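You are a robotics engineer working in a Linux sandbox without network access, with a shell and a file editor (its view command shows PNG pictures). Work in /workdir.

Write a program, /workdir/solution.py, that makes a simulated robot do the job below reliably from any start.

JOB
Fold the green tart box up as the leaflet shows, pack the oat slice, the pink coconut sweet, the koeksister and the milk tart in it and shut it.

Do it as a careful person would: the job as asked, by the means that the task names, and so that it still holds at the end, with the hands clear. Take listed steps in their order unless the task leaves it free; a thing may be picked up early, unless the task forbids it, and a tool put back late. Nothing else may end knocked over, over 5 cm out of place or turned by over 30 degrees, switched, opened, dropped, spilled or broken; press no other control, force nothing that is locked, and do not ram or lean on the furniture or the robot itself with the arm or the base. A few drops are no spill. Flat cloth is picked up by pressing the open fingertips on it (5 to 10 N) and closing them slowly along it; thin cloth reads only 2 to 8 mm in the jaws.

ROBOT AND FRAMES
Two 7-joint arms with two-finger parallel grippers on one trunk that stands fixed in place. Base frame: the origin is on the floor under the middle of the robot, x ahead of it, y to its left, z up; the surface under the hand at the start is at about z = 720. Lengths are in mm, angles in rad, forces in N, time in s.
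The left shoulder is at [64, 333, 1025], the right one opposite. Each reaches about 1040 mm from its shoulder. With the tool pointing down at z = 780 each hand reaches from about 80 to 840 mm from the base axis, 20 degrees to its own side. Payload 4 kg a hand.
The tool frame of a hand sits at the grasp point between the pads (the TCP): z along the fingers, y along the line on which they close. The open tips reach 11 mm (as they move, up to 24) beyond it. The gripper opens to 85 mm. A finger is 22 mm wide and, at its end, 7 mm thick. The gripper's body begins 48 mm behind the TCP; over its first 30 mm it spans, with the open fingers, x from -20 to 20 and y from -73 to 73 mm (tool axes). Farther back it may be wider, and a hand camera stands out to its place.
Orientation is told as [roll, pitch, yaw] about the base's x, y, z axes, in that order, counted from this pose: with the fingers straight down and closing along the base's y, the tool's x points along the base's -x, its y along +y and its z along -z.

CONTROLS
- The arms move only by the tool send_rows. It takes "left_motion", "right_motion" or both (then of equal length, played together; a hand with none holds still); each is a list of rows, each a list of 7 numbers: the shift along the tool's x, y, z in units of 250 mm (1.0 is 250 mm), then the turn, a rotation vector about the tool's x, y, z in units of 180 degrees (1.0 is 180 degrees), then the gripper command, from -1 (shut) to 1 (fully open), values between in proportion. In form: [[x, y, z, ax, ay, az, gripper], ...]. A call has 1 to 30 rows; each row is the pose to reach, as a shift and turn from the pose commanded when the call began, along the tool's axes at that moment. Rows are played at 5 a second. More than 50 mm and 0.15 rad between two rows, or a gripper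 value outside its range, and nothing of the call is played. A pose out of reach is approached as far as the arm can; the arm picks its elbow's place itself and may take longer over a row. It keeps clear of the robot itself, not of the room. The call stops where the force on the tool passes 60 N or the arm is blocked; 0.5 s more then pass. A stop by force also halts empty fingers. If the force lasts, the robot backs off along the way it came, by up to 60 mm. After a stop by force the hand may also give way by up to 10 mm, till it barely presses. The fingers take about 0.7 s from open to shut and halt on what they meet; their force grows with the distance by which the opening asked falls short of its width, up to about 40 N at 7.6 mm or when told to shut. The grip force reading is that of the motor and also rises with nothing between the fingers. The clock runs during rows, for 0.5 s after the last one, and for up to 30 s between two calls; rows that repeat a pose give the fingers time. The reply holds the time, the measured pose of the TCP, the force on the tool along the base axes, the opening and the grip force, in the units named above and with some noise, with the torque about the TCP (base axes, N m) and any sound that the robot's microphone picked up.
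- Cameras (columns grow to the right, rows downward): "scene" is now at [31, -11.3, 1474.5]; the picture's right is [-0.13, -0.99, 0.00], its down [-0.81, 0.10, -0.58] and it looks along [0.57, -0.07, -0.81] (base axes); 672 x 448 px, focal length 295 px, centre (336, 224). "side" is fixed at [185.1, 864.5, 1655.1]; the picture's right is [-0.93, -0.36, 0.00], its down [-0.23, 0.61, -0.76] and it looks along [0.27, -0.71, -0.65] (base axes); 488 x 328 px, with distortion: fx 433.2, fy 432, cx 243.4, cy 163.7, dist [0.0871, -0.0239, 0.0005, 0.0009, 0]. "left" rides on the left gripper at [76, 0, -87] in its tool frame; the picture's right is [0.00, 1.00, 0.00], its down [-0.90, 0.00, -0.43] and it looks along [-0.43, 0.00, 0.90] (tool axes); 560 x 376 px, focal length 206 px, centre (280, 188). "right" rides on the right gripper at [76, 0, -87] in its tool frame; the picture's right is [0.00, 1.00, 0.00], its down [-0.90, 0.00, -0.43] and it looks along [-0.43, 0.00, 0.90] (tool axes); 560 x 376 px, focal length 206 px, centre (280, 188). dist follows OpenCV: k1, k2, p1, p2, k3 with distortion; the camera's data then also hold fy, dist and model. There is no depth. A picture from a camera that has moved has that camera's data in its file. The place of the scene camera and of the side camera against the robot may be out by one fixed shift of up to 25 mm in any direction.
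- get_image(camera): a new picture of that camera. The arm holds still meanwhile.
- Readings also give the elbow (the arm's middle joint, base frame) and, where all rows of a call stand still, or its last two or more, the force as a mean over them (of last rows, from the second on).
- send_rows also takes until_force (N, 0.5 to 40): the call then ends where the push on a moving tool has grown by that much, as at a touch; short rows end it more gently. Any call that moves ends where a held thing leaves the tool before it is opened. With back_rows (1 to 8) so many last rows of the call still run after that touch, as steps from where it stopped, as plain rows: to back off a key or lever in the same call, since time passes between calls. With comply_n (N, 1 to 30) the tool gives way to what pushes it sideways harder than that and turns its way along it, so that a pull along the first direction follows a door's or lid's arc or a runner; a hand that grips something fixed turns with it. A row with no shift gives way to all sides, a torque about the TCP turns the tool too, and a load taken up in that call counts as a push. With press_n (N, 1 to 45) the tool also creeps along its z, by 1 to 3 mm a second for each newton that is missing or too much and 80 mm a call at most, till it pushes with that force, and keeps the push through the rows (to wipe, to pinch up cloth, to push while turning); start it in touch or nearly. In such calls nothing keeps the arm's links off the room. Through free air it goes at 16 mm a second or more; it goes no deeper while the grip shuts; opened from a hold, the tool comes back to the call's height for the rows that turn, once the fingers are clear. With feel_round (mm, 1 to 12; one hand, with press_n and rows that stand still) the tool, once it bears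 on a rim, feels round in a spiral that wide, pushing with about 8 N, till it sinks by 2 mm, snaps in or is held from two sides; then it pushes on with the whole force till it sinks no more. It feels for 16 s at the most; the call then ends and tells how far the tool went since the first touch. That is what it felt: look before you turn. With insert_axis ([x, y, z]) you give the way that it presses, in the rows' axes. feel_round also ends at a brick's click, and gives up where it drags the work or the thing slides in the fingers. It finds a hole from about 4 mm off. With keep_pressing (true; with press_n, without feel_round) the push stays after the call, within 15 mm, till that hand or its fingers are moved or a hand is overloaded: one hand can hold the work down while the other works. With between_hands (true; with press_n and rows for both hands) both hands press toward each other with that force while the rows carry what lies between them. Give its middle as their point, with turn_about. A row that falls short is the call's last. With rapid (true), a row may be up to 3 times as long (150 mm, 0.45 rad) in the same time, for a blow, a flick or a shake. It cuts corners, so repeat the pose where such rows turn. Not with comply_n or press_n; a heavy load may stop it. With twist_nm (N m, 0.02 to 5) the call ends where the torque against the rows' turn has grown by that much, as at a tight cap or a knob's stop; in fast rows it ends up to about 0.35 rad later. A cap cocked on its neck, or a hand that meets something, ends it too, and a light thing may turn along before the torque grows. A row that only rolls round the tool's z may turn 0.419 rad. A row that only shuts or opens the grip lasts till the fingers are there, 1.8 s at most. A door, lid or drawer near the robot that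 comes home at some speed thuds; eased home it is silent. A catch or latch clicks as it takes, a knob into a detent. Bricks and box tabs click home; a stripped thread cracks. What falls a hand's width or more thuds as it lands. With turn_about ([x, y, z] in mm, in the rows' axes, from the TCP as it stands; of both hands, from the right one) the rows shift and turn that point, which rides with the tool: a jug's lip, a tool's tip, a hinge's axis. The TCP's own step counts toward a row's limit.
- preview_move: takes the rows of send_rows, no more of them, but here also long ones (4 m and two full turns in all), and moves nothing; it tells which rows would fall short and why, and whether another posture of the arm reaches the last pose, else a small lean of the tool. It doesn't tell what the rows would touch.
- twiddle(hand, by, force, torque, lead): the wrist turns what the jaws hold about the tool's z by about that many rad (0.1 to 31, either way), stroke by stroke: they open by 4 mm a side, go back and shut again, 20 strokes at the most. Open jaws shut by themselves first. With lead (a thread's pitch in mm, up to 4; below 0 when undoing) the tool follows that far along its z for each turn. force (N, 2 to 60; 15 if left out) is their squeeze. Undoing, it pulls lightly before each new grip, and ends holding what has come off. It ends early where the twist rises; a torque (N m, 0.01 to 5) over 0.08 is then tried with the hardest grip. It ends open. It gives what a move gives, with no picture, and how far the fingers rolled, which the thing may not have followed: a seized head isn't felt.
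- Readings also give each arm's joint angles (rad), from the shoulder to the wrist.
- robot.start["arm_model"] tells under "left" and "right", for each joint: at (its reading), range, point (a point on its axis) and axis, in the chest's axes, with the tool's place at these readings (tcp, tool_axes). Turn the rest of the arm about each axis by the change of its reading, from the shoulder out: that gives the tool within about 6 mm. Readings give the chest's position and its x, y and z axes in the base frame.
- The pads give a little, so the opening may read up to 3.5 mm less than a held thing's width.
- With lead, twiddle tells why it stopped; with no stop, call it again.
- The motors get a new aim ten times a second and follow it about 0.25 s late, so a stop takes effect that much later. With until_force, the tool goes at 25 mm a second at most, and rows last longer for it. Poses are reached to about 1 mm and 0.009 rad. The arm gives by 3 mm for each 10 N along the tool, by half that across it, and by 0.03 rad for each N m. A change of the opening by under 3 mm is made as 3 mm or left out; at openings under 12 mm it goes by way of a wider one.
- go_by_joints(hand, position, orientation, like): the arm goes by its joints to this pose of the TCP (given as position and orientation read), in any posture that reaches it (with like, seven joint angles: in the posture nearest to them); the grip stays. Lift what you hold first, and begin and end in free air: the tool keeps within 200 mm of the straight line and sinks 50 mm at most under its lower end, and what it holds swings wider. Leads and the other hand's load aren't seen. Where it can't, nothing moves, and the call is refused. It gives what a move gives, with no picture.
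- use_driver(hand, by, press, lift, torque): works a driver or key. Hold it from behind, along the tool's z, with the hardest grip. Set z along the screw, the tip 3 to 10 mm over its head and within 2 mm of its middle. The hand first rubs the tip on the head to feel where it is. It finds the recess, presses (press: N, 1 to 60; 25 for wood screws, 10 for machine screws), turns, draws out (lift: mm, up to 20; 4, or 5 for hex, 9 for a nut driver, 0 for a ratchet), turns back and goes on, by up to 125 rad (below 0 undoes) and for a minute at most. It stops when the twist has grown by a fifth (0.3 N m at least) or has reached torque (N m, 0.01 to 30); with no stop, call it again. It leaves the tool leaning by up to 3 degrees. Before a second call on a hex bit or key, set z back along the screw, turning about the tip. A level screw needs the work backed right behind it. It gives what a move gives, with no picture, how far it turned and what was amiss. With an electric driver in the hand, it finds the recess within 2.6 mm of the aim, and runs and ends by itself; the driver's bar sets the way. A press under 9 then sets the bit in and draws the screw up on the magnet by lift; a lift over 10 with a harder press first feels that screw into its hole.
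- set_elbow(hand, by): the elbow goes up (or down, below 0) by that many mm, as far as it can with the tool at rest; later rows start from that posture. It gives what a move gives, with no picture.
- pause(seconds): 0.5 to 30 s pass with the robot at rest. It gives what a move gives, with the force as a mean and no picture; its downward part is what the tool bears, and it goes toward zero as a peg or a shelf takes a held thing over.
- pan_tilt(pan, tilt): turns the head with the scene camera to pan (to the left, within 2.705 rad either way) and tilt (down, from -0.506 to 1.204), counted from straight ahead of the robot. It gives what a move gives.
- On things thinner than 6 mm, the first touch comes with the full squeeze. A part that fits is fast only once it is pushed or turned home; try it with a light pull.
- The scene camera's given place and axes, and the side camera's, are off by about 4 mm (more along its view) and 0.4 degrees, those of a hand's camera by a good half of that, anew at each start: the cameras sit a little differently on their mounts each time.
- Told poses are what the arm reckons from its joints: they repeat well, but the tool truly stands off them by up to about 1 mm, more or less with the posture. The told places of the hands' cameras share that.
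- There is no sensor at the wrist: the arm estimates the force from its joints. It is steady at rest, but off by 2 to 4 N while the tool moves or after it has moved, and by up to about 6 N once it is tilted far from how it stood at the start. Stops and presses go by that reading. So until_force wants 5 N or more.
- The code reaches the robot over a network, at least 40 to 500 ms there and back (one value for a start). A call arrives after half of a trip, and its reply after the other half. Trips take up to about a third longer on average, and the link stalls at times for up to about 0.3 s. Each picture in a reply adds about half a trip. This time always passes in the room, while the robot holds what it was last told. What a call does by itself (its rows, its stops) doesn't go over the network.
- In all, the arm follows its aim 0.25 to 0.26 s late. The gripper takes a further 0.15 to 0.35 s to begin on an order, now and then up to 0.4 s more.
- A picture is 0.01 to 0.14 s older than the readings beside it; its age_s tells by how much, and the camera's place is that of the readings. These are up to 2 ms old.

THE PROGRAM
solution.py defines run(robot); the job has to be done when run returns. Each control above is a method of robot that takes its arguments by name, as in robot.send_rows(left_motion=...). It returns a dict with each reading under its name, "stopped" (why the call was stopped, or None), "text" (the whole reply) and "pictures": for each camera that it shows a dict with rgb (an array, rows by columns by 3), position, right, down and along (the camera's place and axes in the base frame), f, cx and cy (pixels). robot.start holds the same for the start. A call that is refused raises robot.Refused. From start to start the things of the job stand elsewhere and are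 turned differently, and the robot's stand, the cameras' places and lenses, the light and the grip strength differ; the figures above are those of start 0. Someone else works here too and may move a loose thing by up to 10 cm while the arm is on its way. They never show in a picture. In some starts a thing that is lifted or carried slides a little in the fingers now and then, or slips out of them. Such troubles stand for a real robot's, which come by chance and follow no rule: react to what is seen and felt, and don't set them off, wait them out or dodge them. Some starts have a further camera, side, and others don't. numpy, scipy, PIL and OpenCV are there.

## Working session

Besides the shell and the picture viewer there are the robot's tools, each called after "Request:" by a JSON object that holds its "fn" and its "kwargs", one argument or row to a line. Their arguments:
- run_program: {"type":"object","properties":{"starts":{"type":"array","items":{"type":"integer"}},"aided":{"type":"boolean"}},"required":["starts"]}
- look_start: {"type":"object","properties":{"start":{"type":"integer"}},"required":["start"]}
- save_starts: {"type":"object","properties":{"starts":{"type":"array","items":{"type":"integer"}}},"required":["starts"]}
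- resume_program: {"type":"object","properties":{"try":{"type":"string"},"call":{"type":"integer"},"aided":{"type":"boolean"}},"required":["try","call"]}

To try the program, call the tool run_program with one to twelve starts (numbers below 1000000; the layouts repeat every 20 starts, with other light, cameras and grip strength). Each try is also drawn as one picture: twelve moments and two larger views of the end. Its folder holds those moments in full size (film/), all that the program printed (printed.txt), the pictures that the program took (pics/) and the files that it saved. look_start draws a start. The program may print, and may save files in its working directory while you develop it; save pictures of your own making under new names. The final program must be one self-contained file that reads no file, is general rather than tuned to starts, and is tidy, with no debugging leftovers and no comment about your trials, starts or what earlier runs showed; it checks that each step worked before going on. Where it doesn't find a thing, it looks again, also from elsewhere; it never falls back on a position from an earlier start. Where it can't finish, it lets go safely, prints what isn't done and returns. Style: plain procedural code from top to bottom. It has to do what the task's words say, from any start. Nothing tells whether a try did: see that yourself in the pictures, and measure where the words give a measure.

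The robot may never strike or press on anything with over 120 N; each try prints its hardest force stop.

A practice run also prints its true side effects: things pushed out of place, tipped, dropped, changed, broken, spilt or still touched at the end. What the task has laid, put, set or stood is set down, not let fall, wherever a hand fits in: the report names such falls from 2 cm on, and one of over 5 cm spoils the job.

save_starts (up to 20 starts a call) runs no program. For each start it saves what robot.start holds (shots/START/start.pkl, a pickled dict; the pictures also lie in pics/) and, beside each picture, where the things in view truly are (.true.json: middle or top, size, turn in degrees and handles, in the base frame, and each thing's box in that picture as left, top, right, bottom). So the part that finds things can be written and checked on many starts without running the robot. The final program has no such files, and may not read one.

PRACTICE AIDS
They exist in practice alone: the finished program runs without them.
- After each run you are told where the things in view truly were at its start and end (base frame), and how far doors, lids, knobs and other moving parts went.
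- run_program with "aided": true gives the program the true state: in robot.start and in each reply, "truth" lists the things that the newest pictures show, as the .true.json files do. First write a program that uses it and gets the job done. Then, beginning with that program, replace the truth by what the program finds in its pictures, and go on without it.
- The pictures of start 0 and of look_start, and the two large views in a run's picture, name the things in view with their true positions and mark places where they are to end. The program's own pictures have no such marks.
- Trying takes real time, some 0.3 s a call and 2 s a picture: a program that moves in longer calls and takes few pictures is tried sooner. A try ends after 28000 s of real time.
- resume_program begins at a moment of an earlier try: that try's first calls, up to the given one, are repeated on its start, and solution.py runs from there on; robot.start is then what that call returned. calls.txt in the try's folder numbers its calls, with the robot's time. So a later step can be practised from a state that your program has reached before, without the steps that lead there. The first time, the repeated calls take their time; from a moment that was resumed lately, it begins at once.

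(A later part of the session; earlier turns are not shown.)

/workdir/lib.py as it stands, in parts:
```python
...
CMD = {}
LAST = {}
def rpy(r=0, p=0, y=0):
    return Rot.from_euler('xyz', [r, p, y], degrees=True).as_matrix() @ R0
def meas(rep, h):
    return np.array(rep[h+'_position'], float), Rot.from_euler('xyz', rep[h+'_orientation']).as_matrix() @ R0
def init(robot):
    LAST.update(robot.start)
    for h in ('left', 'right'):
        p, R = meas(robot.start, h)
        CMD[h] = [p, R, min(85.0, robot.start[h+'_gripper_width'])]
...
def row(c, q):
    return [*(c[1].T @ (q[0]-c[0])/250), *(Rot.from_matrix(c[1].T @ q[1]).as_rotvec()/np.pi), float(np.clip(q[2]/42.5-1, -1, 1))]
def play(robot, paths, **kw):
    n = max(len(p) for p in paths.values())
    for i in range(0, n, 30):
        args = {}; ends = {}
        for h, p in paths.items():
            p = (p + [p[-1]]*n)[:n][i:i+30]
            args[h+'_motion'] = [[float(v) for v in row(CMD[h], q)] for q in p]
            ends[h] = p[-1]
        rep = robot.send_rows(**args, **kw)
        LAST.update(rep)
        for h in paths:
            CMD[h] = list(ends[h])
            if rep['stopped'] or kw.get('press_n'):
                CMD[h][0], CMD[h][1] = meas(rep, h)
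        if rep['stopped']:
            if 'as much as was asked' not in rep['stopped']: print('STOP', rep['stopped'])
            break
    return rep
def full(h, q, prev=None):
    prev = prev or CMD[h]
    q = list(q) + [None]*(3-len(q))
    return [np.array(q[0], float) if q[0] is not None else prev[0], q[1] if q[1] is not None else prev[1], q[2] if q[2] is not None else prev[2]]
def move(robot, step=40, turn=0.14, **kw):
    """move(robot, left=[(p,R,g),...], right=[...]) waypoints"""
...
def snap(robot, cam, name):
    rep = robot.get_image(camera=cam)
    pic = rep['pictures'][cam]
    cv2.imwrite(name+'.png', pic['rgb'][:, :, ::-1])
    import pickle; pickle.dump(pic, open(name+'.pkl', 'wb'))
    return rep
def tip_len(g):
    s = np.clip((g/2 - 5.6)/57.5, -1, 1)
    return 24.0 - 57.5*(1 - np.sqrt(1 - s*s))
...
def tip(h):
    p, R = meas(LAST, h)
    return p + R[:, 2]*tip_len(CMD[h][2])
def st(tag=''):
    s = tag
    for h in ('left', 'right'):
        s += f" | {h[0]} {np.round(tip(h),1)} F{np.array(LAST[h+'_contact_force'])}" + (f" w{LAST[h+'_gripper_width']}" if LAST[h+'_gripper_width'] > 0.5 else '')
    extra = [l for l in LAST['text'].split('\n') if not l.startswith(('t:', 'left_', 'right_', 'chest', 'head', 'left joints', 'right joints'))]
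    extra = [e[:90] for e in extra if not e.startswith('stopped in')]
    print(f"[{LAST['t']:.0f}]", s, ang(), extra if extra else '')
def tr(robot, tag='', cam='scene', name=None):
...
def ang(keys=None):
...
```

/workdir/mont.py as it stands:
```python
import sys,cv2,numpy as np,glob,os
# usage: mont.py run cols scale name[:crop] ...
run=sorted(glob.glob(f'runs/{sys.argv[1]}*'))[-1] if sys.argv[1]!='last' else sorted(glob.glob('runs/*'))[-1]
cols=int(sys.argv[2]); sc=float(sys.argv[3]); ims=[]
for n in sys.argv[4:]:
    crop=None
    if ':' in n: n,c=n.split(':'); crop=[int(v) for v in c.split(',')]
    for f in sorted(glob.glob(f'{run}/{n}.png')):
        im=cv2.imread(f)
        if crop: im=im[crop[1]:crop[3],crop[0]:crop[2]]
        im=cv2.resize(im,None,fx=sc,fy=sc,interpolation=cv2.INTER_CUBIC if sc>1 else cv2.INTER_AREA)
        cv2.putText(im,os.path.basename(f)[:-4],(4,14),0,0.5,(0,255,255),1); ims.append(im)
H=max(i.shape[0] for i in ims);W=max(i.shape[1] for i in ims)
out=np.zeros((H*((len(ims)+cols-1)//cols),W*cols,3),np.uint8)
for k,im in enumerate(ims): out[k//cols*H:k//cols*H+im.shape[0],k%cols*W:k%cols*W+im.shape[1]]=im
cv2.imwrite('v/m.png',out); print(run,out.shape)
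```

View /workdir/v/m.png

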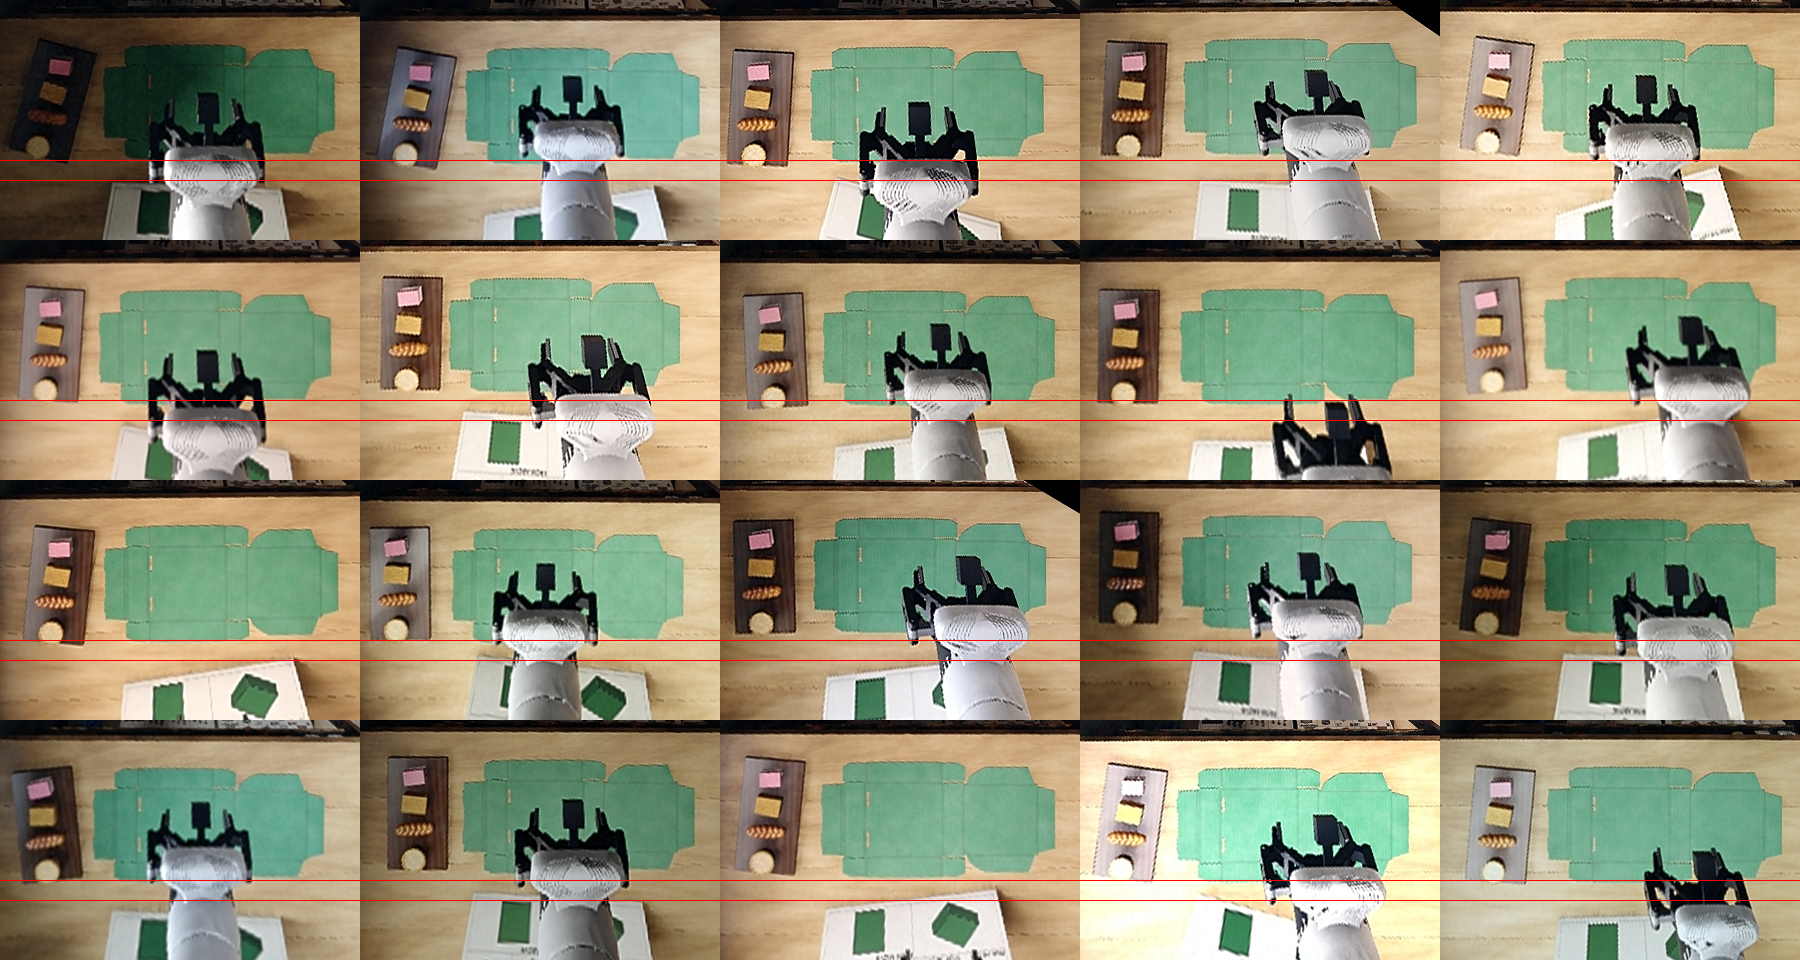

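```bash
cd /workdir; cat > fold.py <<'E'
UP = np.array([0, 0, 1.0])
BOX = {'o': np.array([600, -29, 720.0]), 'R': np.eye(3)}
SHOULDER = {'left': np.array([64, 333.0]), 'right': np.array([64, -333.0])}
def sind(a): return np.sin(np.radians(a))
def cosd(a): return np.cos(np.radians(a))
def vec(*a): return np.array(a, float)
def tool(yaw, lean=0, toward=(1, 0, 0)):
    """box-frame tool axes: turned by yaw, then the wrist leaned toward a direction"""
    ax = np.cross(UP, vec(*toward)); ax /= np.linalg.norm(ax)
    return Rot.from_rotvec(ax*np.radians(lean)).as_matrix() @ rpy(0, 0, yaw)
def P(pt, R, g, ox=0, oy=0):
    """world waypoint that puts a point of the finger ends on a box-frame point"""
    p = vec(*pt) - R @ vec(ox, oy, tip_len(g))
    return (BOX['o'] + BOX['R'] @ p, BOX['R'] @ R, g)
def btip(h):
    return BOX['R'].T @ (tip(h) - BOX['o'])
def truth_box():
    for o in LAST.get('truth', []):
        if o['name'] == 'green tart box':
            BOX['o'] = vec(o['centre'][0], o['centre'][1], 720); BOX['R'] = Rot.from_euler('z', o['yaw'], degrees=True).as_matrix()
def go(robot, h, wps, **kw):
    return move(robot, **{h: wps}, **kw)
def rise(robot, h, height=110):
    p, R = meas(LAST, h)
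    dz = max(0, height - btip(h)[2])
    return go(robot, h, [(p + UP*min(dz, 3), R), (p + UP*dz, R)], step=20)
def travel(robot, h, wp, height=110):
    p, R, g = CMD[h]
    z0 = BOX['o'][2] + height
    a = p + UP*max(0, z0 - (p + R[:, 2]*24)[2]); b = wp[0] + UP*max(0, z0 - (wp[0] + wp[1][:, 2]*24)[2])
    y0 = yaw_of(R); y1 = yaw_of(wp[1])
    mid = []
    if abs(y1 - y0) > 120:
        mid = [(a + (b-a)*s, rpy(0, 0, y0 + (y1-y0)*s), wp[2]) for s in (0.33, 0.66)]
    go(robot, h, [(a, R, g)] + mid + [(b, wp[1], wp[2])])
    return go(robot, h, [wp], step=20)
def yaw_of(R):
    y = np.degrees(np.arctan2(-R[0, 1] + -R[1, 0], R[1, 1] - R[0, 0]))
    return (y + 30) % 360 - 30
def hold(robot, h, u, v, R, depth=20, top=3):
    travel(robot, h, P((u, v, top + 12), R, 0))
    wp = P((u, v, top + 1), R, 0)
    d = SHOULDER[h] - wp[0][:2]; d = np.append(0.38*d/np.linalg.norm(d), -1)
    go(robot, h, [wp, (wp[0] + d*depth,)], step=4)
    CMD[h+'_free'] = wp
def unhold(robot, h):
    wp = CMD.pop(h+'_free')
    go(robot, h, [wp, (wp[0] + UP*8,)], step=5)
def fold_flat(robot, h, hinge, out, L, yaw, top, wait=0, push=10):
    hinge = vec(*hinge, 0); out = vec(*out, 0)
    def C(s, z, lean=3.5):
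        R = tool(yaw, lean, out)
        return P(hinge + out*s + UP*z, R, 85, oy=42.5*np.sign(R[:, 1] @ out))
    travel(robot, h, C(L + 7, 10))
    go(robot, h, [C(L + 7, -3.5), C(L - push, -3)], step=2.5); st('pushed')
    go(robot, h, [C(L*cosd(a) - push*min(1, (60 - a)/40), -2 + L*sind(a)) for a in range(4, 57, 4)], step=5); st('lifted')
    r = L - 11
    def A(a): return C(r*cosd(a) + 1.5*sind(a), 1.5 + r*sind(a) - 1.5*cosd(a), 3.5 + 12*min(1, (a - 70)/40))
    go(robot, h, [A(a) for a in np.linspace(80, top, 12)], step=5); st('over')
    if wait: LAST.update(robot.pause(seconds=wait)); st('waited')
    go(robot, h, [A(a) for a in np.linspace(top, 90, 5)] + [C(L*0.7, r + 4, 10), C(L*0.7, L + 25, 5)], step=10); st('released')
def fold_ear(robot, h, su, sv, wall, top, yaw=90):
    w = vec(su*cosd(wall), 0, sind(wall)); n = vec(-su*sind(wall), 0, cosd(wall)); t = vec(0, sv, 0)
    R = tool(yaw, 8, (su, 0, 0))
    def E(a, gap=0):
        d = t*cosd(a) + n*sind(a); m = t*sind(a) - n*cosd(a)
        half = 11*abs(m @ R[:, 0]) + 7.5*abs(m @ R[:, 1])
        return P(vec(su*92, sv*93, 1.5) + 17*w + 40*d + (1.5 + half + gap)*m, R, 0)
    travel(robot, h, E(0, 14))
    go(robot, h, [E(a) for a in np.linspace(0, top, 20)], step=10); st('ear over')
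    go(robot, h, [E(a) for a in np.linspace(top, 60, 8)], step=15)
    rise(robot, h, 80); st('ear free')
E
cat > body.py <<'E'
def run(robot):
    init(robot)
    robot.pan_tilt(pan=0, tilt=0.95)
    move(robot, left=[([450, 130, 950], rpy(0,0,45), 85)], right=[([600, -250, 950], rpy(0,0,90), 0)])
    hold(robot, 'right', 75, -10, tool(180, 15, (0,-1,0)))
    robot.get_image(camera='scene')
    fold_flat(robot, 'left', (-92, 5), (-1, 0), 51, 90, 146, wait=10)
    unhold(robot, 'right'); truth_box()
    travel(robot, 'right', P((120, -60, 120), tool(90), 85))
    hold(robot, 'left', -65, 5, tool(0, 15, (0,1,0)))
    snap(robot, 'scene', 's1')
    fold_flat(robot, 'right', (92, -10), (1, 0), 51, 90, 146)
    truth_box()
    fold_ear(robot, 'right', 1, -1, 74, 150)
    fold_ear(robot, 'right', 1, 1, 74, 175)
    travel(robot, 'right', P((120, -60, 120), tool(180), 0))
    snap(robot, 'scene', 's2')
    unhold(robot, 'left'); truth_box()
    travel(robot, 'left', P((-130, 60, 120), tool(90), 0))
    hold(robot, 'right', 60, -10, tool(180, 15, (0,-1,0)))
    snap(robot, 'side', 's3')
    fold_ear(robot, 'left', -1, 1, 74, 165)
    fold_ear(robot, 'left', -1, -1, 74, 185)
    travel(robot, 'left', P((-130, 160, 160), tool(90), 0))
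    unhold(robot, 'right'); 
    travel(robot, 'right', P((0, -230, 150), tool(180), 0))
    snap(robot, 'side', 's4'); tr(robot, '', 'scene', 's5')
E
cat > mk.sh <<'E'
cat lib.py fold.py ${1:-body.py} > solution.py; python3 -m py_compile solution.py
E
python3 - <<'E'
s=open('/workdir/lib.py').read()
s=s.replace("""    rep = robot.get_image(camera=cam)
    pic =""","""    rep = robot.get_image(camera=cam); LAST.update(rep)
    pic =""")
s=s.replace("np.round(tip(h),1)","np.round(btip(h),1)")
open('/workdir/lib.py','w').write(s)
E
sh mk.sh
```

```text
(no output)
```

Request:
{"fn": "run_program", "kwargs": {
  "starts": [17],
  "aided": true
}}

```text
start 17: the program ran to its end; ended at 175 s after 63 calls; force stops 0; side effects: none; picture: runs/010_start17/film.png
truly, at the start (base frame, mm): green tart box middle [600.0, -29.0, 721.0], turned 0.0 degrees; oat slice middle [551.0, -356.0, 739.0], turned -100.0 degrees; green tart box inside top [600.0, -27.0, 723.0], turned 0.0 degrees; pink coconut sweet middle [485.0, -350.0, 740.0], turned -88.0 degrees; koeksister middle [615.0, -362.0, 740.0], turned -91.0 degrees; milk tart middle [684.0, -368.0, 740.0], turned -95.0 degrees; green tart box left side middle [483.0, -29.0, 721.0], turned to 0.0 degrees (shut 90.0, open 0.0); green tart box back wall middle [600.0, 93.0, 721.0], turned to -0.0 degrees (shut 90.0, open 0.0); green tart box left back ear middle [483.0, 93.0, 721.0], turned to 0.0 degrees (shut 90.0, open 0.0); cake board middle [587.0, -359.0, 725.0], turned -95.0 degrees; green tart box right side middle [717.0, -29.0, 721.0], turned to 0.0 degrees (shut 90.0, open 0.0); green tart box front wall middle [600.0, -151.0, 721.0], turned to -0.0 degrees (shut 90.0, open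 0.0); green tart box right back ear middle [717.0, 93.0, 721.0], turned to 0.0 degrees (shut 90.0, open 0.0); green tart box left front ear middle [483.0, -151.0, 721.0], turned to -0.0 degrees (shut 90.0, open 0.0); green tart box lid middle [600.0, 210.0, 721.0], turned to 0.0 degrees (shut 90.0, open 0.0); green tart box left lid wing middle [493.0, 214.0, 721.0], turned to 0.0 degrees (shut 90.0, open 0.0)
truly, at the end (base frame, mm): green tart box middle [600.0, -29.0, 722.0], turned -1.0 degrees; oat slice middle [551.0, -356.0, 739.0], turned -100.0 degrees; green tart box inside top [600.0, -28.0, 723.0], turned -1.0 degrees; pink coconut sweet middle [485.0, -350.0, 740.0], turned -88.0 degrees; koeksister middle [615.0, -362.0, 740.0], turned -91.0 degrees; milk tart middle [684.0, -368.0, 740.0], turned -95.0 degrees; cake board middle [587.0, -359.0, 725.0], turned -95.0 degrees; green tart box left back ear middle [486.0, 94.0, 724.0], turned to -0.1 degrees (shut 90.0, open 0.0); green tart box left lid wing middle [497.0, 215.0, 722.0], turned to 0.0 degrees (shut 90.0, open 0.0); green tart box back wall middle [602.0, 93.0, 722.0], turned to 0.0 degrees (shut 90.0, open 0.0); green tart box lid middle [604.0, 210.0, 721.0], turned to 0.0 degrees (shut 90.0, open 0.0); green tart box left side middle [483.0, -27.0, 724.0], turned to 6.0 degrees (shut 90.0, open 0.0); green tart box inner wall middle [597.0, -209.0, 722.0], turned to 0.2 degrees (shut 90.0, open 0.0); green tart box wall top middle [598.0, -181.0, 722.0], turned to -0.2 degrees (shut 90.0, open 0.0); green tart box lid flap middle [606.0, 322.0, 721.0], turned to -0.0 degrees (shut 90.0, open 0.0); green tart box right back ear middle [719.0, 90.0, 723.0], turned to 0.0 degrees (shut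 90.0, open 0.0)
truly, parts that move: green tart box left side turns from 90 (shut) to 0 (open) degrees: 0 at the start, 0 to 6 on the way, 6 at the end; green tart box back wall turns from 90 (shut) to 0 (open) degrees: -0 at the start, -0 to 0.1 on the way, 0 at the end; green tart box left back ear turns from 90 (shut) to 0 (open) degrees: 0 at the start, -0.1 to 0 on the way, -0.1 at the end; green tart box right side turns from 90 (shut) to 0 (open) degrees: 0 at the start, 0 to 4.2 on the way, 4.2 at the end; green tart box front wall turns from 90 (shut) to 0 (open) degrees: -0 at the start, -0 to 0.2 on the way, -0 at the end; green tart box right back ear turns from 90 (shut) to 0 (open) degrees: 0 at the start, 0 to 0 on the way, 0 at the end; green tart box left front ear turns from 90 (shut) to 0 (open) degrees: -0 at the start, -0.1 to -0 on the way, -0.1 at the end; green tart box lid turns from 90 (shut) to 0 (open) degrees: 0 at the start, 0 to 0 on the way, 0 at the end
[23] pushed | l [-99.1   3.8   2. ] F[-11.8   0.6   8.8] w85.6 | r [ 75.6 -10.3   3.2] F[ 0.  -1.5 21.9] box 600,-29,721 y0 t0 
[26] lifted | l [-76.8   5.4  43.1] F[ 0.7  0.2 -0.3] w85.2 | r [ 77.1 -10.4   3.3] F[ 2.  -0.2 21.9] box 602,-28,721 y0 t0 rs=1.3 ls=6.0 
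[30] over | l [-19.1   5.3  36.7] F[-0.6  1.7 -0.1] w85.2 | r [ 77.  -10.4   3.3] F[ 1.9 -0.3 22. ] box 602,-28,721 y0 t0 rs=1.3 ls=6.0 
[41] waited | l [-19.3   5.3  37. ] F[-0.5  1.7 -0.1] w85.2 | r [ 76.9 -10.4   3.3] F[ 1.8 -0.4 22. ] box 602,-28,721 y0 t0 rs=1.3 ls=6.0 
[45] released | l [-85.4   4.9  78.5] F[1.3 0.5 0.1] w85.2 | r [ 76.9 -10.4   3.3] F[ 1.7 -0.3 22. ] box 602,-28,721 y0 t0 rs=1.3 ls=6.0 
[70] pushed | l [-65.2   5.1   3.4] F[-1.3  0.8 28.1] | r [ 98.9 -20.1   1.7] F[10.9  0.7 -0.7] w85.6 box 601,-29,721 y0 t0 rs=1.3 ls=6.0 
[74] lifted | l [-66.3   5.1   3.3] F[-2.3  1.1 28.7] | r [ 79.  -18.8  41.9] F[ 1.3 -2.6 -2.7] w85.2 box 600,-29,721 y-1 t0 ls=6.0 rs=4.2 
[78] over | l [-66.3   5.1   3.3] F[-2.4  1.1 28.9] | r [ 20.9 -18.8  34.4] F[ 0.5 -2.5 -1.4] w85.2 box 600,-29,721 y-1 t0 ls=6.0 rs=4.2 
[82] released | l [-66.3   5.1   3.3] F[-2.1  0.8 28.1] | r [ 86.6 -18.8  78.6] F[ 1.  -1.8 -1.5] w85.2 box 600,-29,721 y-1 t0 ls=6.0 rs=4.2 
[92] ear over | l [-65.3   5.    3.3] F[-2.2  0.9 28.8] | r [ 68.9 -73.5  24.6] F[ 0.1 -1.1 -0.5] box 600,-29,721 y-1 t0 ls=6.0 rs=4.2 
[96] ear free | l [-65.3   5.    3.3] F[-2.   0.9 28.4] | r [  74.1 -143.4   79.3] F[ 0.1 -1.5 -1.1] box 600,-29,721 y-1 t0 ls=6.0 rs=4.2 
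[106] ear over | l [-65.2   5.    3.3] F[-2.   1.  28.6] | r [  60.2 -105.7   19.1] F[-0.1  0.5 -0.5] box 600,-29,721 y-1 t0 ls=6.0 rs=4.2 
[112] ear free | l [-65.1   5.    3.3] F[-1.9  0.8 28.2] | r [  22.6 -193.9   76.1] F[ 1.1 -1.3 -2.2] box 600,-29,721 y-1 t0 ls=6.0 rs=4.2 
[142] ear over | l [-76.   58.   24.2] F[1.5 1.  1.2] | r [  37.  -169.3    3.2] F[-4.7  1.3 33.8] box 600,-29,722 y-1 t0 ls=6.0 
[147] ear free | l [-69.9 127.   80.2] F[1.4 0.9 0.1] | r [  37.  -169.3    3.2] F[-4.7  1.2 34. ] box 600,-29,722 y-1 t0 ls=6.0 
[157] ear over | l [-89.9 -52.1  19.5] F[1.7 0.4 1.3] | r [  37.1 -169.2    3.2] F[-5.   0.  34.2] box 600,-29,722 y-1 t0 ls=6.0 rs=4.2 
[161] ear free | l [ -69.6 -124.9   80.1] F[ 0.3  0.6 -0.7] | r [  37.1 -169.2    3.2] F[-5.   0.  34.2] box 600,-29,722 y-1 t0 ls=6.0 rs=4.2 
   TRUTH  box [600.0, -29.0, 722.0] yaw -1.0 tilt 0 bw=0 iw=0 l=0 lbe=-0 lf=-0 llw=0 ls=6 rbe=0 wt=-0
```

```bash
cd /workdir; python3 mont.py 010 2 1 s2 s3; sed -n 28,45p runs/010_start17/calls.txt | tr '\n' ';'
python3 - <<'E'
s=open('/workdir/lib.py').read()
s=s.replace("""        for h in paths:
            CMD[h] = list(ends[h])""","""        ex = [l for l in rep['text'].split('\\n') if not l.startswith(('t:', 'left_', 'right_', 'chest', 'head', 'left joints', 'right joints')) and 'as much as was asked' not in l]
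        if ex: print(f"  ! [{rep['t']:.0f}]", ' / '.join(ex)[:330], {h: (rep[h+'_joint angles'], rep[h+'_elbow']) for h in paths} if 'short' in ex[0] else '')
        for h in paths:
            CMD[h] = list(ends[h])""")
s=s.replace("""s, ang(), extra if extra else '')""","""s, ang())""")
s=s.replace("            if 'as much as was asked' not in rep['stopped']: print('STOP', rep['stopped'])\n","")
open('/workdir/lib.py','w').write(s)
E
```

```text
runs/010_start17 (448, 1344, 3)
28 86.9 s send_rows;29 92.0 s send_rows;30 94.5 s send_rows;31 96.2 s send_rows;32 99.3 s send_rows;33 101.5 s send_rows;34 106.5 s send_rows;35 109.1 s send_rows;36 112.3 s send_rows;37 115.8 s send_rows;38 116.8 s send_rows;39 117.2 s get_image;40 119.6 s send_rows;41 123.6 s send_rows;42 124.7 s send_rows;43 126.2 s send_rows;44 128.8 s send_rows;45 131.4 s send_rows;
```

View /workdir/v/m.png

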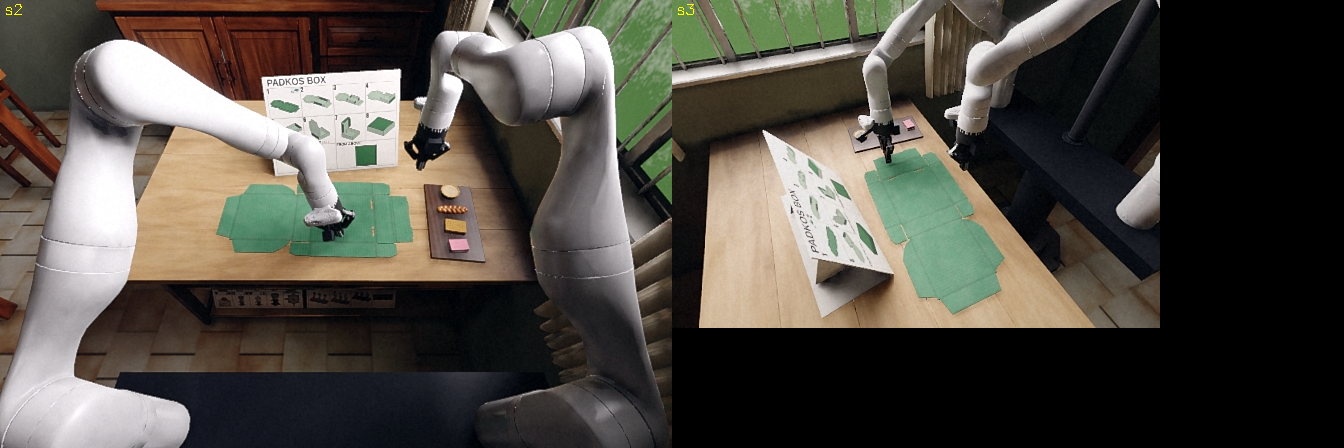

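```bash
cd /workdir; cat > body.py <<'E'
def pv(robot, h, wps):
    rows = [[float(v) for v in row(CMD[h], full(h, w))] for w in wps]
    r = robot.preview_move(**{h+'_motion': rows})
    print('PV', [k for k in r if k not in LAST], r['text'][:700])
def run(robot):
    init(robot)
    print(LAST['right_joint angles'], LAST['right_elbow'], LAST['left_elbow'])
    R = tool(90, 8, (1,0,0))
    pv(robot, 'right', [P((120, v, 110), R, 0) for v in (-100, -50, 0, 50, 100, 133)])
    r = go(robot, 'right', [P((120, 133, 110), R, 0)]); st()
    print({k: v for k, v in r.items() if k not in robot.start and k != 'truth'})
    snap(robot, 'scene', 's0'); snap(robot, 'side', 's1')
E
sh mk.sh
```

```text
(no output)
```

Request:
{"fn": "resume_program", "kwargs": {
  "try": "010_start17",
  "call": 31
}}

```text
start 17: the program ran to its end; ended at 100 s after 4 calls; force stops 0; side effects: tart box is still touched; picture: runs/011_start17/film.png
truly, at the start (base frame, mm): green tart box middle [600.0, -29.0, 721.0], turned 0.0 degrees; oat slice middle [551.0, -356.0, 739.0], turned -100.0 degrees; green tart box inside top [600.0, -27.0, 723.0], turned 0.0 degrees; pink coconut sweet middle [485.0, -350.0, 740.0], turned -88.0 degrees; koeksister middle [615.0, -362.0, 740.0], turned -91.0 degrees; milk tart middle [684.0, -368.0, 740.0], turned -95.0 degrees; green tart box left side middle [483.0, -29.0, 721.0], turned to 0.0 degrees (shut 90.0, open 0.0); green tart box back wall middle [600.0, 93.0, 721.0], turned to -0.0 degrees (shut 90.0, open 0.0); green tart box left back ear middle [483.0, 93.0, 721.0], turned to 0.0 degrees (shut 90.0, open 0.0); cake board middle [587.0, -359.0, 725.0], turned -95.0 degrees; green tart box right side middle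 [717.0, -29.0, 721.0], turned to 0.0 degrees (shut 90.0, open 0.0); green tart box front wall middle [600.0, -151.0, 721.0], turned to -0.0 degrees (shut 90.0, open 0.0); green tart box right back ear middle [717.0, 93.0, 721.0], turned to 0.0 degrees (shut 90.0, open 0.0); green tart box left front ear middle [483.0, -151.0, 721.0], turned to -0.0 degrees (shut 90.0, open 0.0); green tart box lid middle [600.0, 210.0, 721.0], turned to 0.0 degrees (shut 90.0, open 0.0); green tart box left lid wing middle [493.0, 214.0, 721.0], turned to 0.0 degrees (shut 90.0, open 0.0)
truly, at the end (base frame, mm): green tart box middle [600.0, -29.0, 721.0], turned -1.0 degrees; oat slice middle [551.0, -356.0, 739.0], turned -100.0 degrees; green tart box inside top [600.0, -28.0, 723.0], turned -1.0 degrees; pink coconut sweet middle [485.0, -350.0, 740.0], turned -88.0 degrees; koeksister middle [615.0, -362.0, 740.0], turned -91.0 degrees; milk tart middle [684.0, -368.0, 740.0], turned -95.0 degrees; green tart box left side middle [483.0, -27.0, 724.0], turned to 6.0 degrees (shut 90.0, open 0.0); green tart box right side middle [717.0, -32.0, 723.0], turned to 4.2 degrees (shut 90.0, open 0.0); green tart box left back ear middle [485.0, 94.0, 724.0], turned to -0.1 degrees (shut 90.0, open 0.0); green tart box back wall middle [602.0, 93.0, 721.0], turned to 0.0 degrees (shut 90.0, open 0.0); green tart box left front ear middle [481.0, -150.0, 724.0], turned to -0.1 degrees (shut 90.0, open 0.0); green tart box right front ear middle [715.0, -154.0, 723.0], turned to 0.0 degrees (shut 90.0, open 0.0); green tart box front wall middle [598.0, -152.0, 722.0], turned to 0.1 degrees (shut 90.0, open 0.0); green tart box wall top middle [597.0, -181.0, 722.0], turned to -0.0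 degrees (shut 90.0, open 0.0); green tart box right back ear middle [719.0, 90.0, 723.0], turned to 0.0 degrees (shut 90.0, open 0.0); tart box leaflet middle [889.0, -1.0, 853.0], turned -83.0 degrees
truly, parts that move: green tart box left side turns from 90 (shut) to 0 (open) degrees: 0 at the start, 0 to 6 on the way, 6 at the end; green tart box back wall turns from 90 (shut) to 0 (open) degrees: -0 at the start, -0 to 0.1 on the way, 0 at the end; green tart box left back ear turns from 90 (shut) to 0 (open) degrees: 0 at the start, -0.1 to 0 on the way, -0.1 at the end; green tart box right side turns from 90 (shut) to 0 (open) degrees: 0 at the start, 0 to 4.2 on the way, 4.2 at the end; green tart box front wall turns from 90 (shut) to 0 (open) degrees: -0 at the start, -0 to 0.2 on the way, 0.1 at the end; green tart box right back ear turns from 90 (shut) to 0 (open) degrees: 0 at the start, 0 to 0 on the way, 0 at the end; green tart box left front ear turns from 90 (shut) to 0 (open) degrees: -0 at the start, -0.1 to -0 on the way, -0.1 at the end; green tart box lid turns from 90 (shut) to 0 (open) degrees: 0 at the start, 0 to 0 on the way, 0 at the end
[0.428, 1.098, 0.571, 0.843, -0.525, 1.421, -1.581] [404.9, -180.1, 1214.1] [399.0, 253.0, 1262.0]
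PV ['right hand would fall short'] right hand would fall short: row 1, 2, 3, 4, 5, 6 (row 1: joint 4 at its end (1 is at the shoulder); short by 12.0 mm and 0.0 rad; no clear posture reaches the last pose from here; it does with the tool turned by [0.367, -0.367, -0.052] rad about the base axes)
  ! [99] right hand out of reach, approached as far as the arm can: row 4 (row 4: joint 4 at its end (1 is at the shoulder); short by 20.0 mm and 0.0 rad) {'right': ([0.398, 1.386, 0.557, 0.042, -0.604, 1.831, -1.965], [444.0, -175.9, 1098.9])}
[99]  | l [-65.2   6.1   3.2] F[-2.1  0.9 28.7] | r [ 91.8 -25.5  91.6] F[ 0.2 -1.8 -0.7] 
{'right hand out of reach, approached as far as the arm can': 'row 4 (row 4: joint 4 at its end (1 is at the shoulder); short by 20.0 mm and 0.0 rad)'}
```

```bash
cd /workdir
python3 - <<'E'
s=open('/workdir/lib.py').read()
s=s.replace("if rep['stopped'] or kw.get('press_n'):","if rep['stopped'] or kw.get('press_n') or 'short by' in rep['text']:")
s=s.replace("        if rep['stopped']:\n            break","        if rep['stopped'] or 'short by' in rep['text']:\n            break")
open('/workdir/lib.py','w').write(s)
s=open('/workdir/fold.py').read()
a=s.index('def fold_flat'); b=s.index('def fold_ear')
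s=s[:a]+'''OTHER = {'left': 'right', 'right': 'left'}
def fold_flat(robot, h, hinge, out, L, yaw, top, wait=0, push=12):
    hinge = vec(*hinge, 0); out = vec(*out, 0); o = OTHER[h]
    def C(s, z, lean=3.5):
        R = tool(yaw, lean, out)
        return P(hinge + out*s + UP*z, R, 85, oy=42.5*np.sign(R[:, 1] @ out))
    rest = (CMD[o][0],); brace = (CMD[o][0] + BOX['R'] @ out*5,)
    travel(robot, h, C(L + 7, 10))
    move(robot, **{h: [C(L + 7, -3.5), C(L, -3.5), C(L - push, -3)], o: [rest, rest, brace]}, step=2.5); st('pushed')
    go(robot, h, [C(L - push, 9)], step=1.5); st('lifted')
    move(robot, **{h: [C(L + 4, 7), C(L + 4, -1)], o: [rest]}, step=4); st('under')
    move(robot, **{h: [C(L, -1), C(L - push*0.8, 0)], o: [rest, brace]}, step=4); st('pushed')
    move(robot, **{h: [C(L*cosd(a) - push*0.8*min(1, (60 - a)/40), L*sind(a) - 4) for a in range(8, 57, 4)], o: [brace]*4 + [rest]}, step=5); st('up')
    r = L - 11
    def A(a): return C(r*cosd(a) + 1.5*sind(a), 1.5 + r*sind(a) - 1.5*cosd(a))
    go(robot, h, [A(a) for a in np.linspace(80, top, 12)], step=5); st('over')
    if wait: LAST.update(robot.pause(seconds=wait)); st('waited')
    go(robot, h, [A(a) for a in np.linspace(top, 90, 5)] + [C(L*0.6, r + 4), C(L*0.6, L + 25)], step=10); st('released')
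'''+s[b:]
s=s.replace("R = tool(yaw, 8, (su, 0, 0))","R = tool(yaw, 3, (su, 0, 0))")
open('/workdir/fold.py','w').write(s)
E
cat > body.py <<'E'
def run(robot):
    init(robot)
    robot.pan_tilt(pan=0, tilt=0.95)
    move(robot, left=[([450, 130, 950], rpy(0,0,45), 85)], right=[([600, -250, 950], rpy(0,0,90), 0)])
    hold(robot, 'right', 78, -10, tool(180, 15, (0,-1,0)), 23)
    robot.get_image(camera='scene')
    fold_flat(robot, 'left', (-92, 10), (-1, 0), 51, 90, 146, wait=10)
    unhold(robot, 'right'); truth_box()
    travel(robot, 'right', P((80, -80, 120), tool(90), 85))
    hold(robot, 'left', -72, -20, tool(0, 15, (0,1,0)), 20)
    snap(robot, 'scene', 's1')
    fold_flat(robot, 'right', (92, -50), (1, 0), 51, 90, 146)
    travel(robot, 'right', P((60, -170, 120), tool(180), 0))
    snap(robot, 'scene', 's2')
E
sh mk.sh
```

```text
(no output)
```

Request:
{"fn": "run_program", "kwargs": {
  "starts": [17],
  "aided": true
}}

```text
start 17: the program ran to its end; ended at 98 s after 35 calls; force stops 0; side effects: tart box is still touched; picture: runs/012_start17/film.png
truly, at the start (base frame, mm): green tart box middle [600.0, -29.0, 721.0], turned 0.0 degrees; oat slice middle [551.0, -356.0, 739.0], turned -100.0 degrees; green tart box inside top [600.0, -27.0, 723.0], turned 0.0 degrees; pink coconut sweet middle [485.0, -350.0, 740.0], turned -88.0 degrees; koeksister middle [615.0, -362.0, 740.0], turned -91.0 degrees; milk tart middle [684.0, -368.0, 740.0], turned -95.0 degrees; green tart box left side middle [483.0, -29.0, 721.0], turned to 0.0 degrees (shut 90.0, open 0.0); green tart box back wall middle [600.0, 93.0, 721.0], turned to -0.0 degrees (shut 90.0, open 0.0); green tart box left back ear middle [483.0, 93.0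, 721.0], turned to 0.0 degrees (shut 90.0, open 0.0); cake board middle [587.0, -359.0, 725.0], turned -95.0 degrees; green tart box right side middle [717.0, -29.0, 721.0], turned to 0.0 degrees (shut 90.0, open 0.0); green tart box front wall middle [600.0, -151.0, 721.0], turned to -0.0 degrees (shut 90.0, open 0.0); green tart box right back ear middle [717.0, 93.0, 721.0], turned to 0.0 degrees (shut 90.0, open 0.0); green tart box left front ear middle [483.0, -151.0, 721.0], turned to -0.0 degrees (shut 90.0, open 0.0); green tart box lid middle [600.0, 210.0, 721.0], turned to 0.0 degrees (shut 90.0, open 0.0); green tart box left lid wing middle [493.0, 214.0, 721.0], turned to 0.0 degrees (shut 90.0, open 0.0)
truly, at the end (base frame, mm): green tart box middle [599.0, -30.0, 721.0], turned -1.0 degrees; oat slice middle [551.0, -356.0, 739.0], turned -100.0 degrees; green tart box inside top [599.0, -29.0, 723.0], turned -1.0 degrees; pink coconut sweet middle [485.0, -350.0, 740.0], turned -88.0 degrees; koeksister middle [615.0, -362.0, 740.0], turned -91.0 degrees; milk tart middle [684.0, -368.0, 740.0], turned -95.0 degrees; green tart box left side middle [482.0, -28.0, 724.0], turned to 6.5 degrees (shut 90.0, open 0.0); green tart box left front ear middle [480.0, -151.0, 724.0], turned to -0.0 degrees (shut 90.0, open 0.0); green tart box front wall middle [597.0, -153.0, 722.0], turned to 0.2 degrees (shut 90.0, open 0.0); green tart box left back ear middle [485.0, 94.0, 724.0], turned to -0.0 degrees (shut 90.0, open 0.0); green tart box right front ear middle [713.0, -155.0, 726.0], turned to 0.0 degrees (shut 90.0, open 0.0); green tart box back wall middle [601.0, 92.0, 721.0], turned to 0.0 degrees (shut 90.0, open 0.0); green tart box inner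 wall middle [596.0, -210.0, 722.0], turned to -0.0 degrees (shut 90.0, open 0.0); green tart box wall top middle [596.0, -181.0, 722.0], turned to -0.0 degrees (shut 90.0, open 0.0); green tart box right side middle [716.0, -32.0, 726.0], turned to 11.0 degrees (shut 90.0, open 0.0); cake board middle [587.0, -359.0, 725.0], turned -95.0 degrees
truly, parts that move: green tart box left side turns from 90 (shut) to 0 (open) degrees: 0 at the start, 0 to 6.6 on the way, 6.5 at the end; green tart box back wall turns from 90 (shut) to 0 (open) degrees: -0 at the start, -0 to -0 on the way, 0 at the end; green tart box left back ear turns from 90 (shut) to 0 (open) degrees: 0 at the start, 0 to 0 on the way, -0 at the end; green tart box right side turns from 90 (shut) to 0 (open) degrees: 0 at the start, 0 to 14 on the way, 11 at the end; green tart box front wall turns from 90 (shut) to 0 (open) degrees: -0 at the start, -0 to 0.2 on the way, 0.2 at the end; green tart box right back ear turns from 90 (shut) to 0 (open) degrees: 0 at the start, 0 to 0 on the way, 0 at the end; green tart box left front ear turns from 90 (shut) to 0 (open) degrees: -0 at the start, -0 to -0 on the way, -0 at the end; green tart box lid turns from 90 (shut) to 0 (open) degrees: 0 at the start, 0 to 0 on the way, 0 at the end
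[23] pushed | l [-99.3   8.9   1.8] F[-15.    0.6   9.5] w85.6 | r [ 78.4 -10.1   3.4] F[ 8.   0.7 22.4] box 600,-29,721 y0 t0
[26] lifted | l [-98.6   9.1   8.1] F[-11.4   0.9  -1. ] w85.6 | r [ 78.4 -10.2   3.4] F[ 7.6  0.7 22.6] box 600,-29,721 y0 t0 ls=6.6
[28] under | l [-104.7   10.5    3.3] F[ 0.1 -0.3  1.5] w85.2 | r [ 78.4 -10.2   3.3] F[-1.1 -2.4 26.4] box 600,-29,721 y0 t0
[30] pushed | l [-99.5  10.    2.2] F[-10.6   2.1   4.6] w85.6 | r [ 78.4 -10.1   3.4] F[ 7.6 -0.3 23. ] box 600,-29,721 y0 t0
[33] up | l [-77.7  10.7  41.2] F[ 0.6  0.5 -0.3] w85.2 | r [ 79.8 -10.2   3.2] F[ 2.4 -1.2 23.8] box 602,-29,721 y0 t0 rs=1.4 ls=6.5
[37] over | l [-17.1  10.9  27.3] F[0.7 0.1 0.6] w85.2 | r [ 79.8 -10.2   3.2] F[ 2.2 -1.4 24.2] box 602,-29,721 y0 t0 rs=1.4 ls=6.5
[48] waited | l [-17.3  10.6  27.8] F[0.6 0.3 0.7] w85.2 | r [ 79.5 -10.1   3.2] F[ 2.1 -1.3 24.1] box 601,-29,721 y0 t0 rs=1.4 ls=6.5
[51] released | l [-80.2  10.4  78.9] F[1.3 1.1 1.2] w85.2 | r [ 79.5 -10.1   3.2] F[ 2.2 -1.2 24.1] box 601,-29,721 y0 t0 rs=1.4 ls=6.5
[75] pushed | l [-72.5 -19.9   3.5] F[-7.3  2.5 30.2] | r [ 97.7 -51.7   3.5] F[17.9 -1.  -1.8] w85.6 box 600,-29,721 y-1 t0 ls=6.5 rs=3.1
[78] lifted | l [-72.8 -20.    3.5] F[-7.8  2.9 30.6] | r [ 96.4 -52.   13.3] F[15.6  0.4 -3.7] w85.6 box 600,-30,722 y-1 t0 ls=6.5 rs=14.0
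[80] under | l [-72.7 -20.1   3.6] F[-0.7  1.  27.7] | r [104.6 -50.    2.6] F[-1.5 -1.6  1.4] w85.6 box 600,-30,721 y-1 t0 rs=0.7 ls=6.5
[82] pushed | l [-72.8 -20.1   3.5] F[-7.7  2.7 30.3] | r [ 97.6 -50.2   4.5] F[14.3 -1.  -3.6] w85.6 box 600,-30,721 y-1 t0 ls=6.5 rs=3.4
[85] up | l [-73.4 -20.2   3.4] F[-1.9  1.3 28. ] | r [ 77.1 -49.7  40.4] F[ 0.1 -2.1 -2.3] w85.2 box 599,-30,721 y-1 t0 ls=6.5 rs=11.0
[89] over | l [-73.3 -20.2   3.4] F[-1.9  1.3 28.1] | r [ 16.6 -50.   27.5] F[ 1.  -0.4 -1.5] w85.2 box 599,-30,721 y-1 t0 ls=6.5 rs=11.0
[92] released | l [-73.3 -20.2   3.4] F[-1.9  1.1 27.9] | r [ 80.3 -50.2  78.7] F[-0.6 -0.7 -1.6] w85.2 box 599,-30,721 y-1 t0 ls=6.5 rs=11.0
```

```bash
cd /workdir
python3 - <<'E'
s=open('/workdir/fold.py').read()
a=s.index('def fold_flat'); b=s.index('def fold_ear')
s=s[:a]+'''def fold_flat(robot, h, hinge, out, L, yaw, top, wait=0, push=12, lean=3.5):
    hinge = vec(*hinge, 0); out = vec(*out, 0); o = OTHER[h]
    def C(s, z, g=85, lean=3.5):
        R = tool(yaw, lean, out)
        return P(hinge + out*s + UP*z, R, g, oy=g/2*np.sign(R[:, 1] @ out))
    rest = (CMD[o][0],); brace = (CMD[o][0] + BOX['R'] @ out*5,)
    travel(robot, h, C(L + 7, 10))
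    move(robot, **{h: [C(L + 7, -3.5), C(L, -3.5), C(L - push, -3)], o: [rest, rest, brace]}, step=2.5); st('pushed')
    go(robot, h, [C(L - push, 0.3*L)], step=1.5); st('lifted')
    move(robot, **{h: [C(L*0.6, 0.55*L), C(L*0.42, 0.68*L)], o: [rest]}, step=2.5); st('up')
    r = L - 11
    def A(a): return C(r*cosd(a) + 1.5*sind(a), 1.5 + r*sind(a) - 1.5*cosd(a), 30, lean)
    go(robot, h, [A(a) for a in np.linspace(85, top, 12)], step=5); st('over')
    if wait: LAST.update(robot.pause(seconds=wait)); st('waited')
    go(robot, h, [A(a) for a in np.linspace(top, 90, 5)] + [C(L*0.6, r + 4, 30), C(L*0.6, L + 25, 30)], step=10); st('released')
'''+s[b:]
open('/workdir/fold.py','w').write(s)
E
cat > body.py <<'E'
def run(robot):
    init(robot)
    robot.pan_tilt(pan=0, tilt=0.95)
    move(robot, left=[([450, 130, 950], rpy(0,0,45), 85)], right=[([600, -250, 950], rpy(0,0,90), 0)])
    hold(robot, 'right', 45, -10, tool(180, 15, (0.5,-1,0)), 23)
    robot.get_image(camera='scene')
    fold_flat(robot, 'left', (-92, 5), (-1, 0), 51, 90, 146, wait=10, lean=15)
    unhold(robot, 'right'); truth_box()
    travel(robot, 'right', P((80, -80, 120), tool(90), 85))
    hold(robot, 'left', -45, -30, tool(0, 20, (-1,1,0)), 20)
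    snap(robot, 'scene', 's1')
    fold_flat(robot, 'right', (92, -50), (1, 0), 51, 90, 146)
    travel(robot, 'right', P((60, -170, 120), tool(180), 0))
    snap(robot, 'scene', 's2')
E
sh mk.sh
```

```text
(no output)
```

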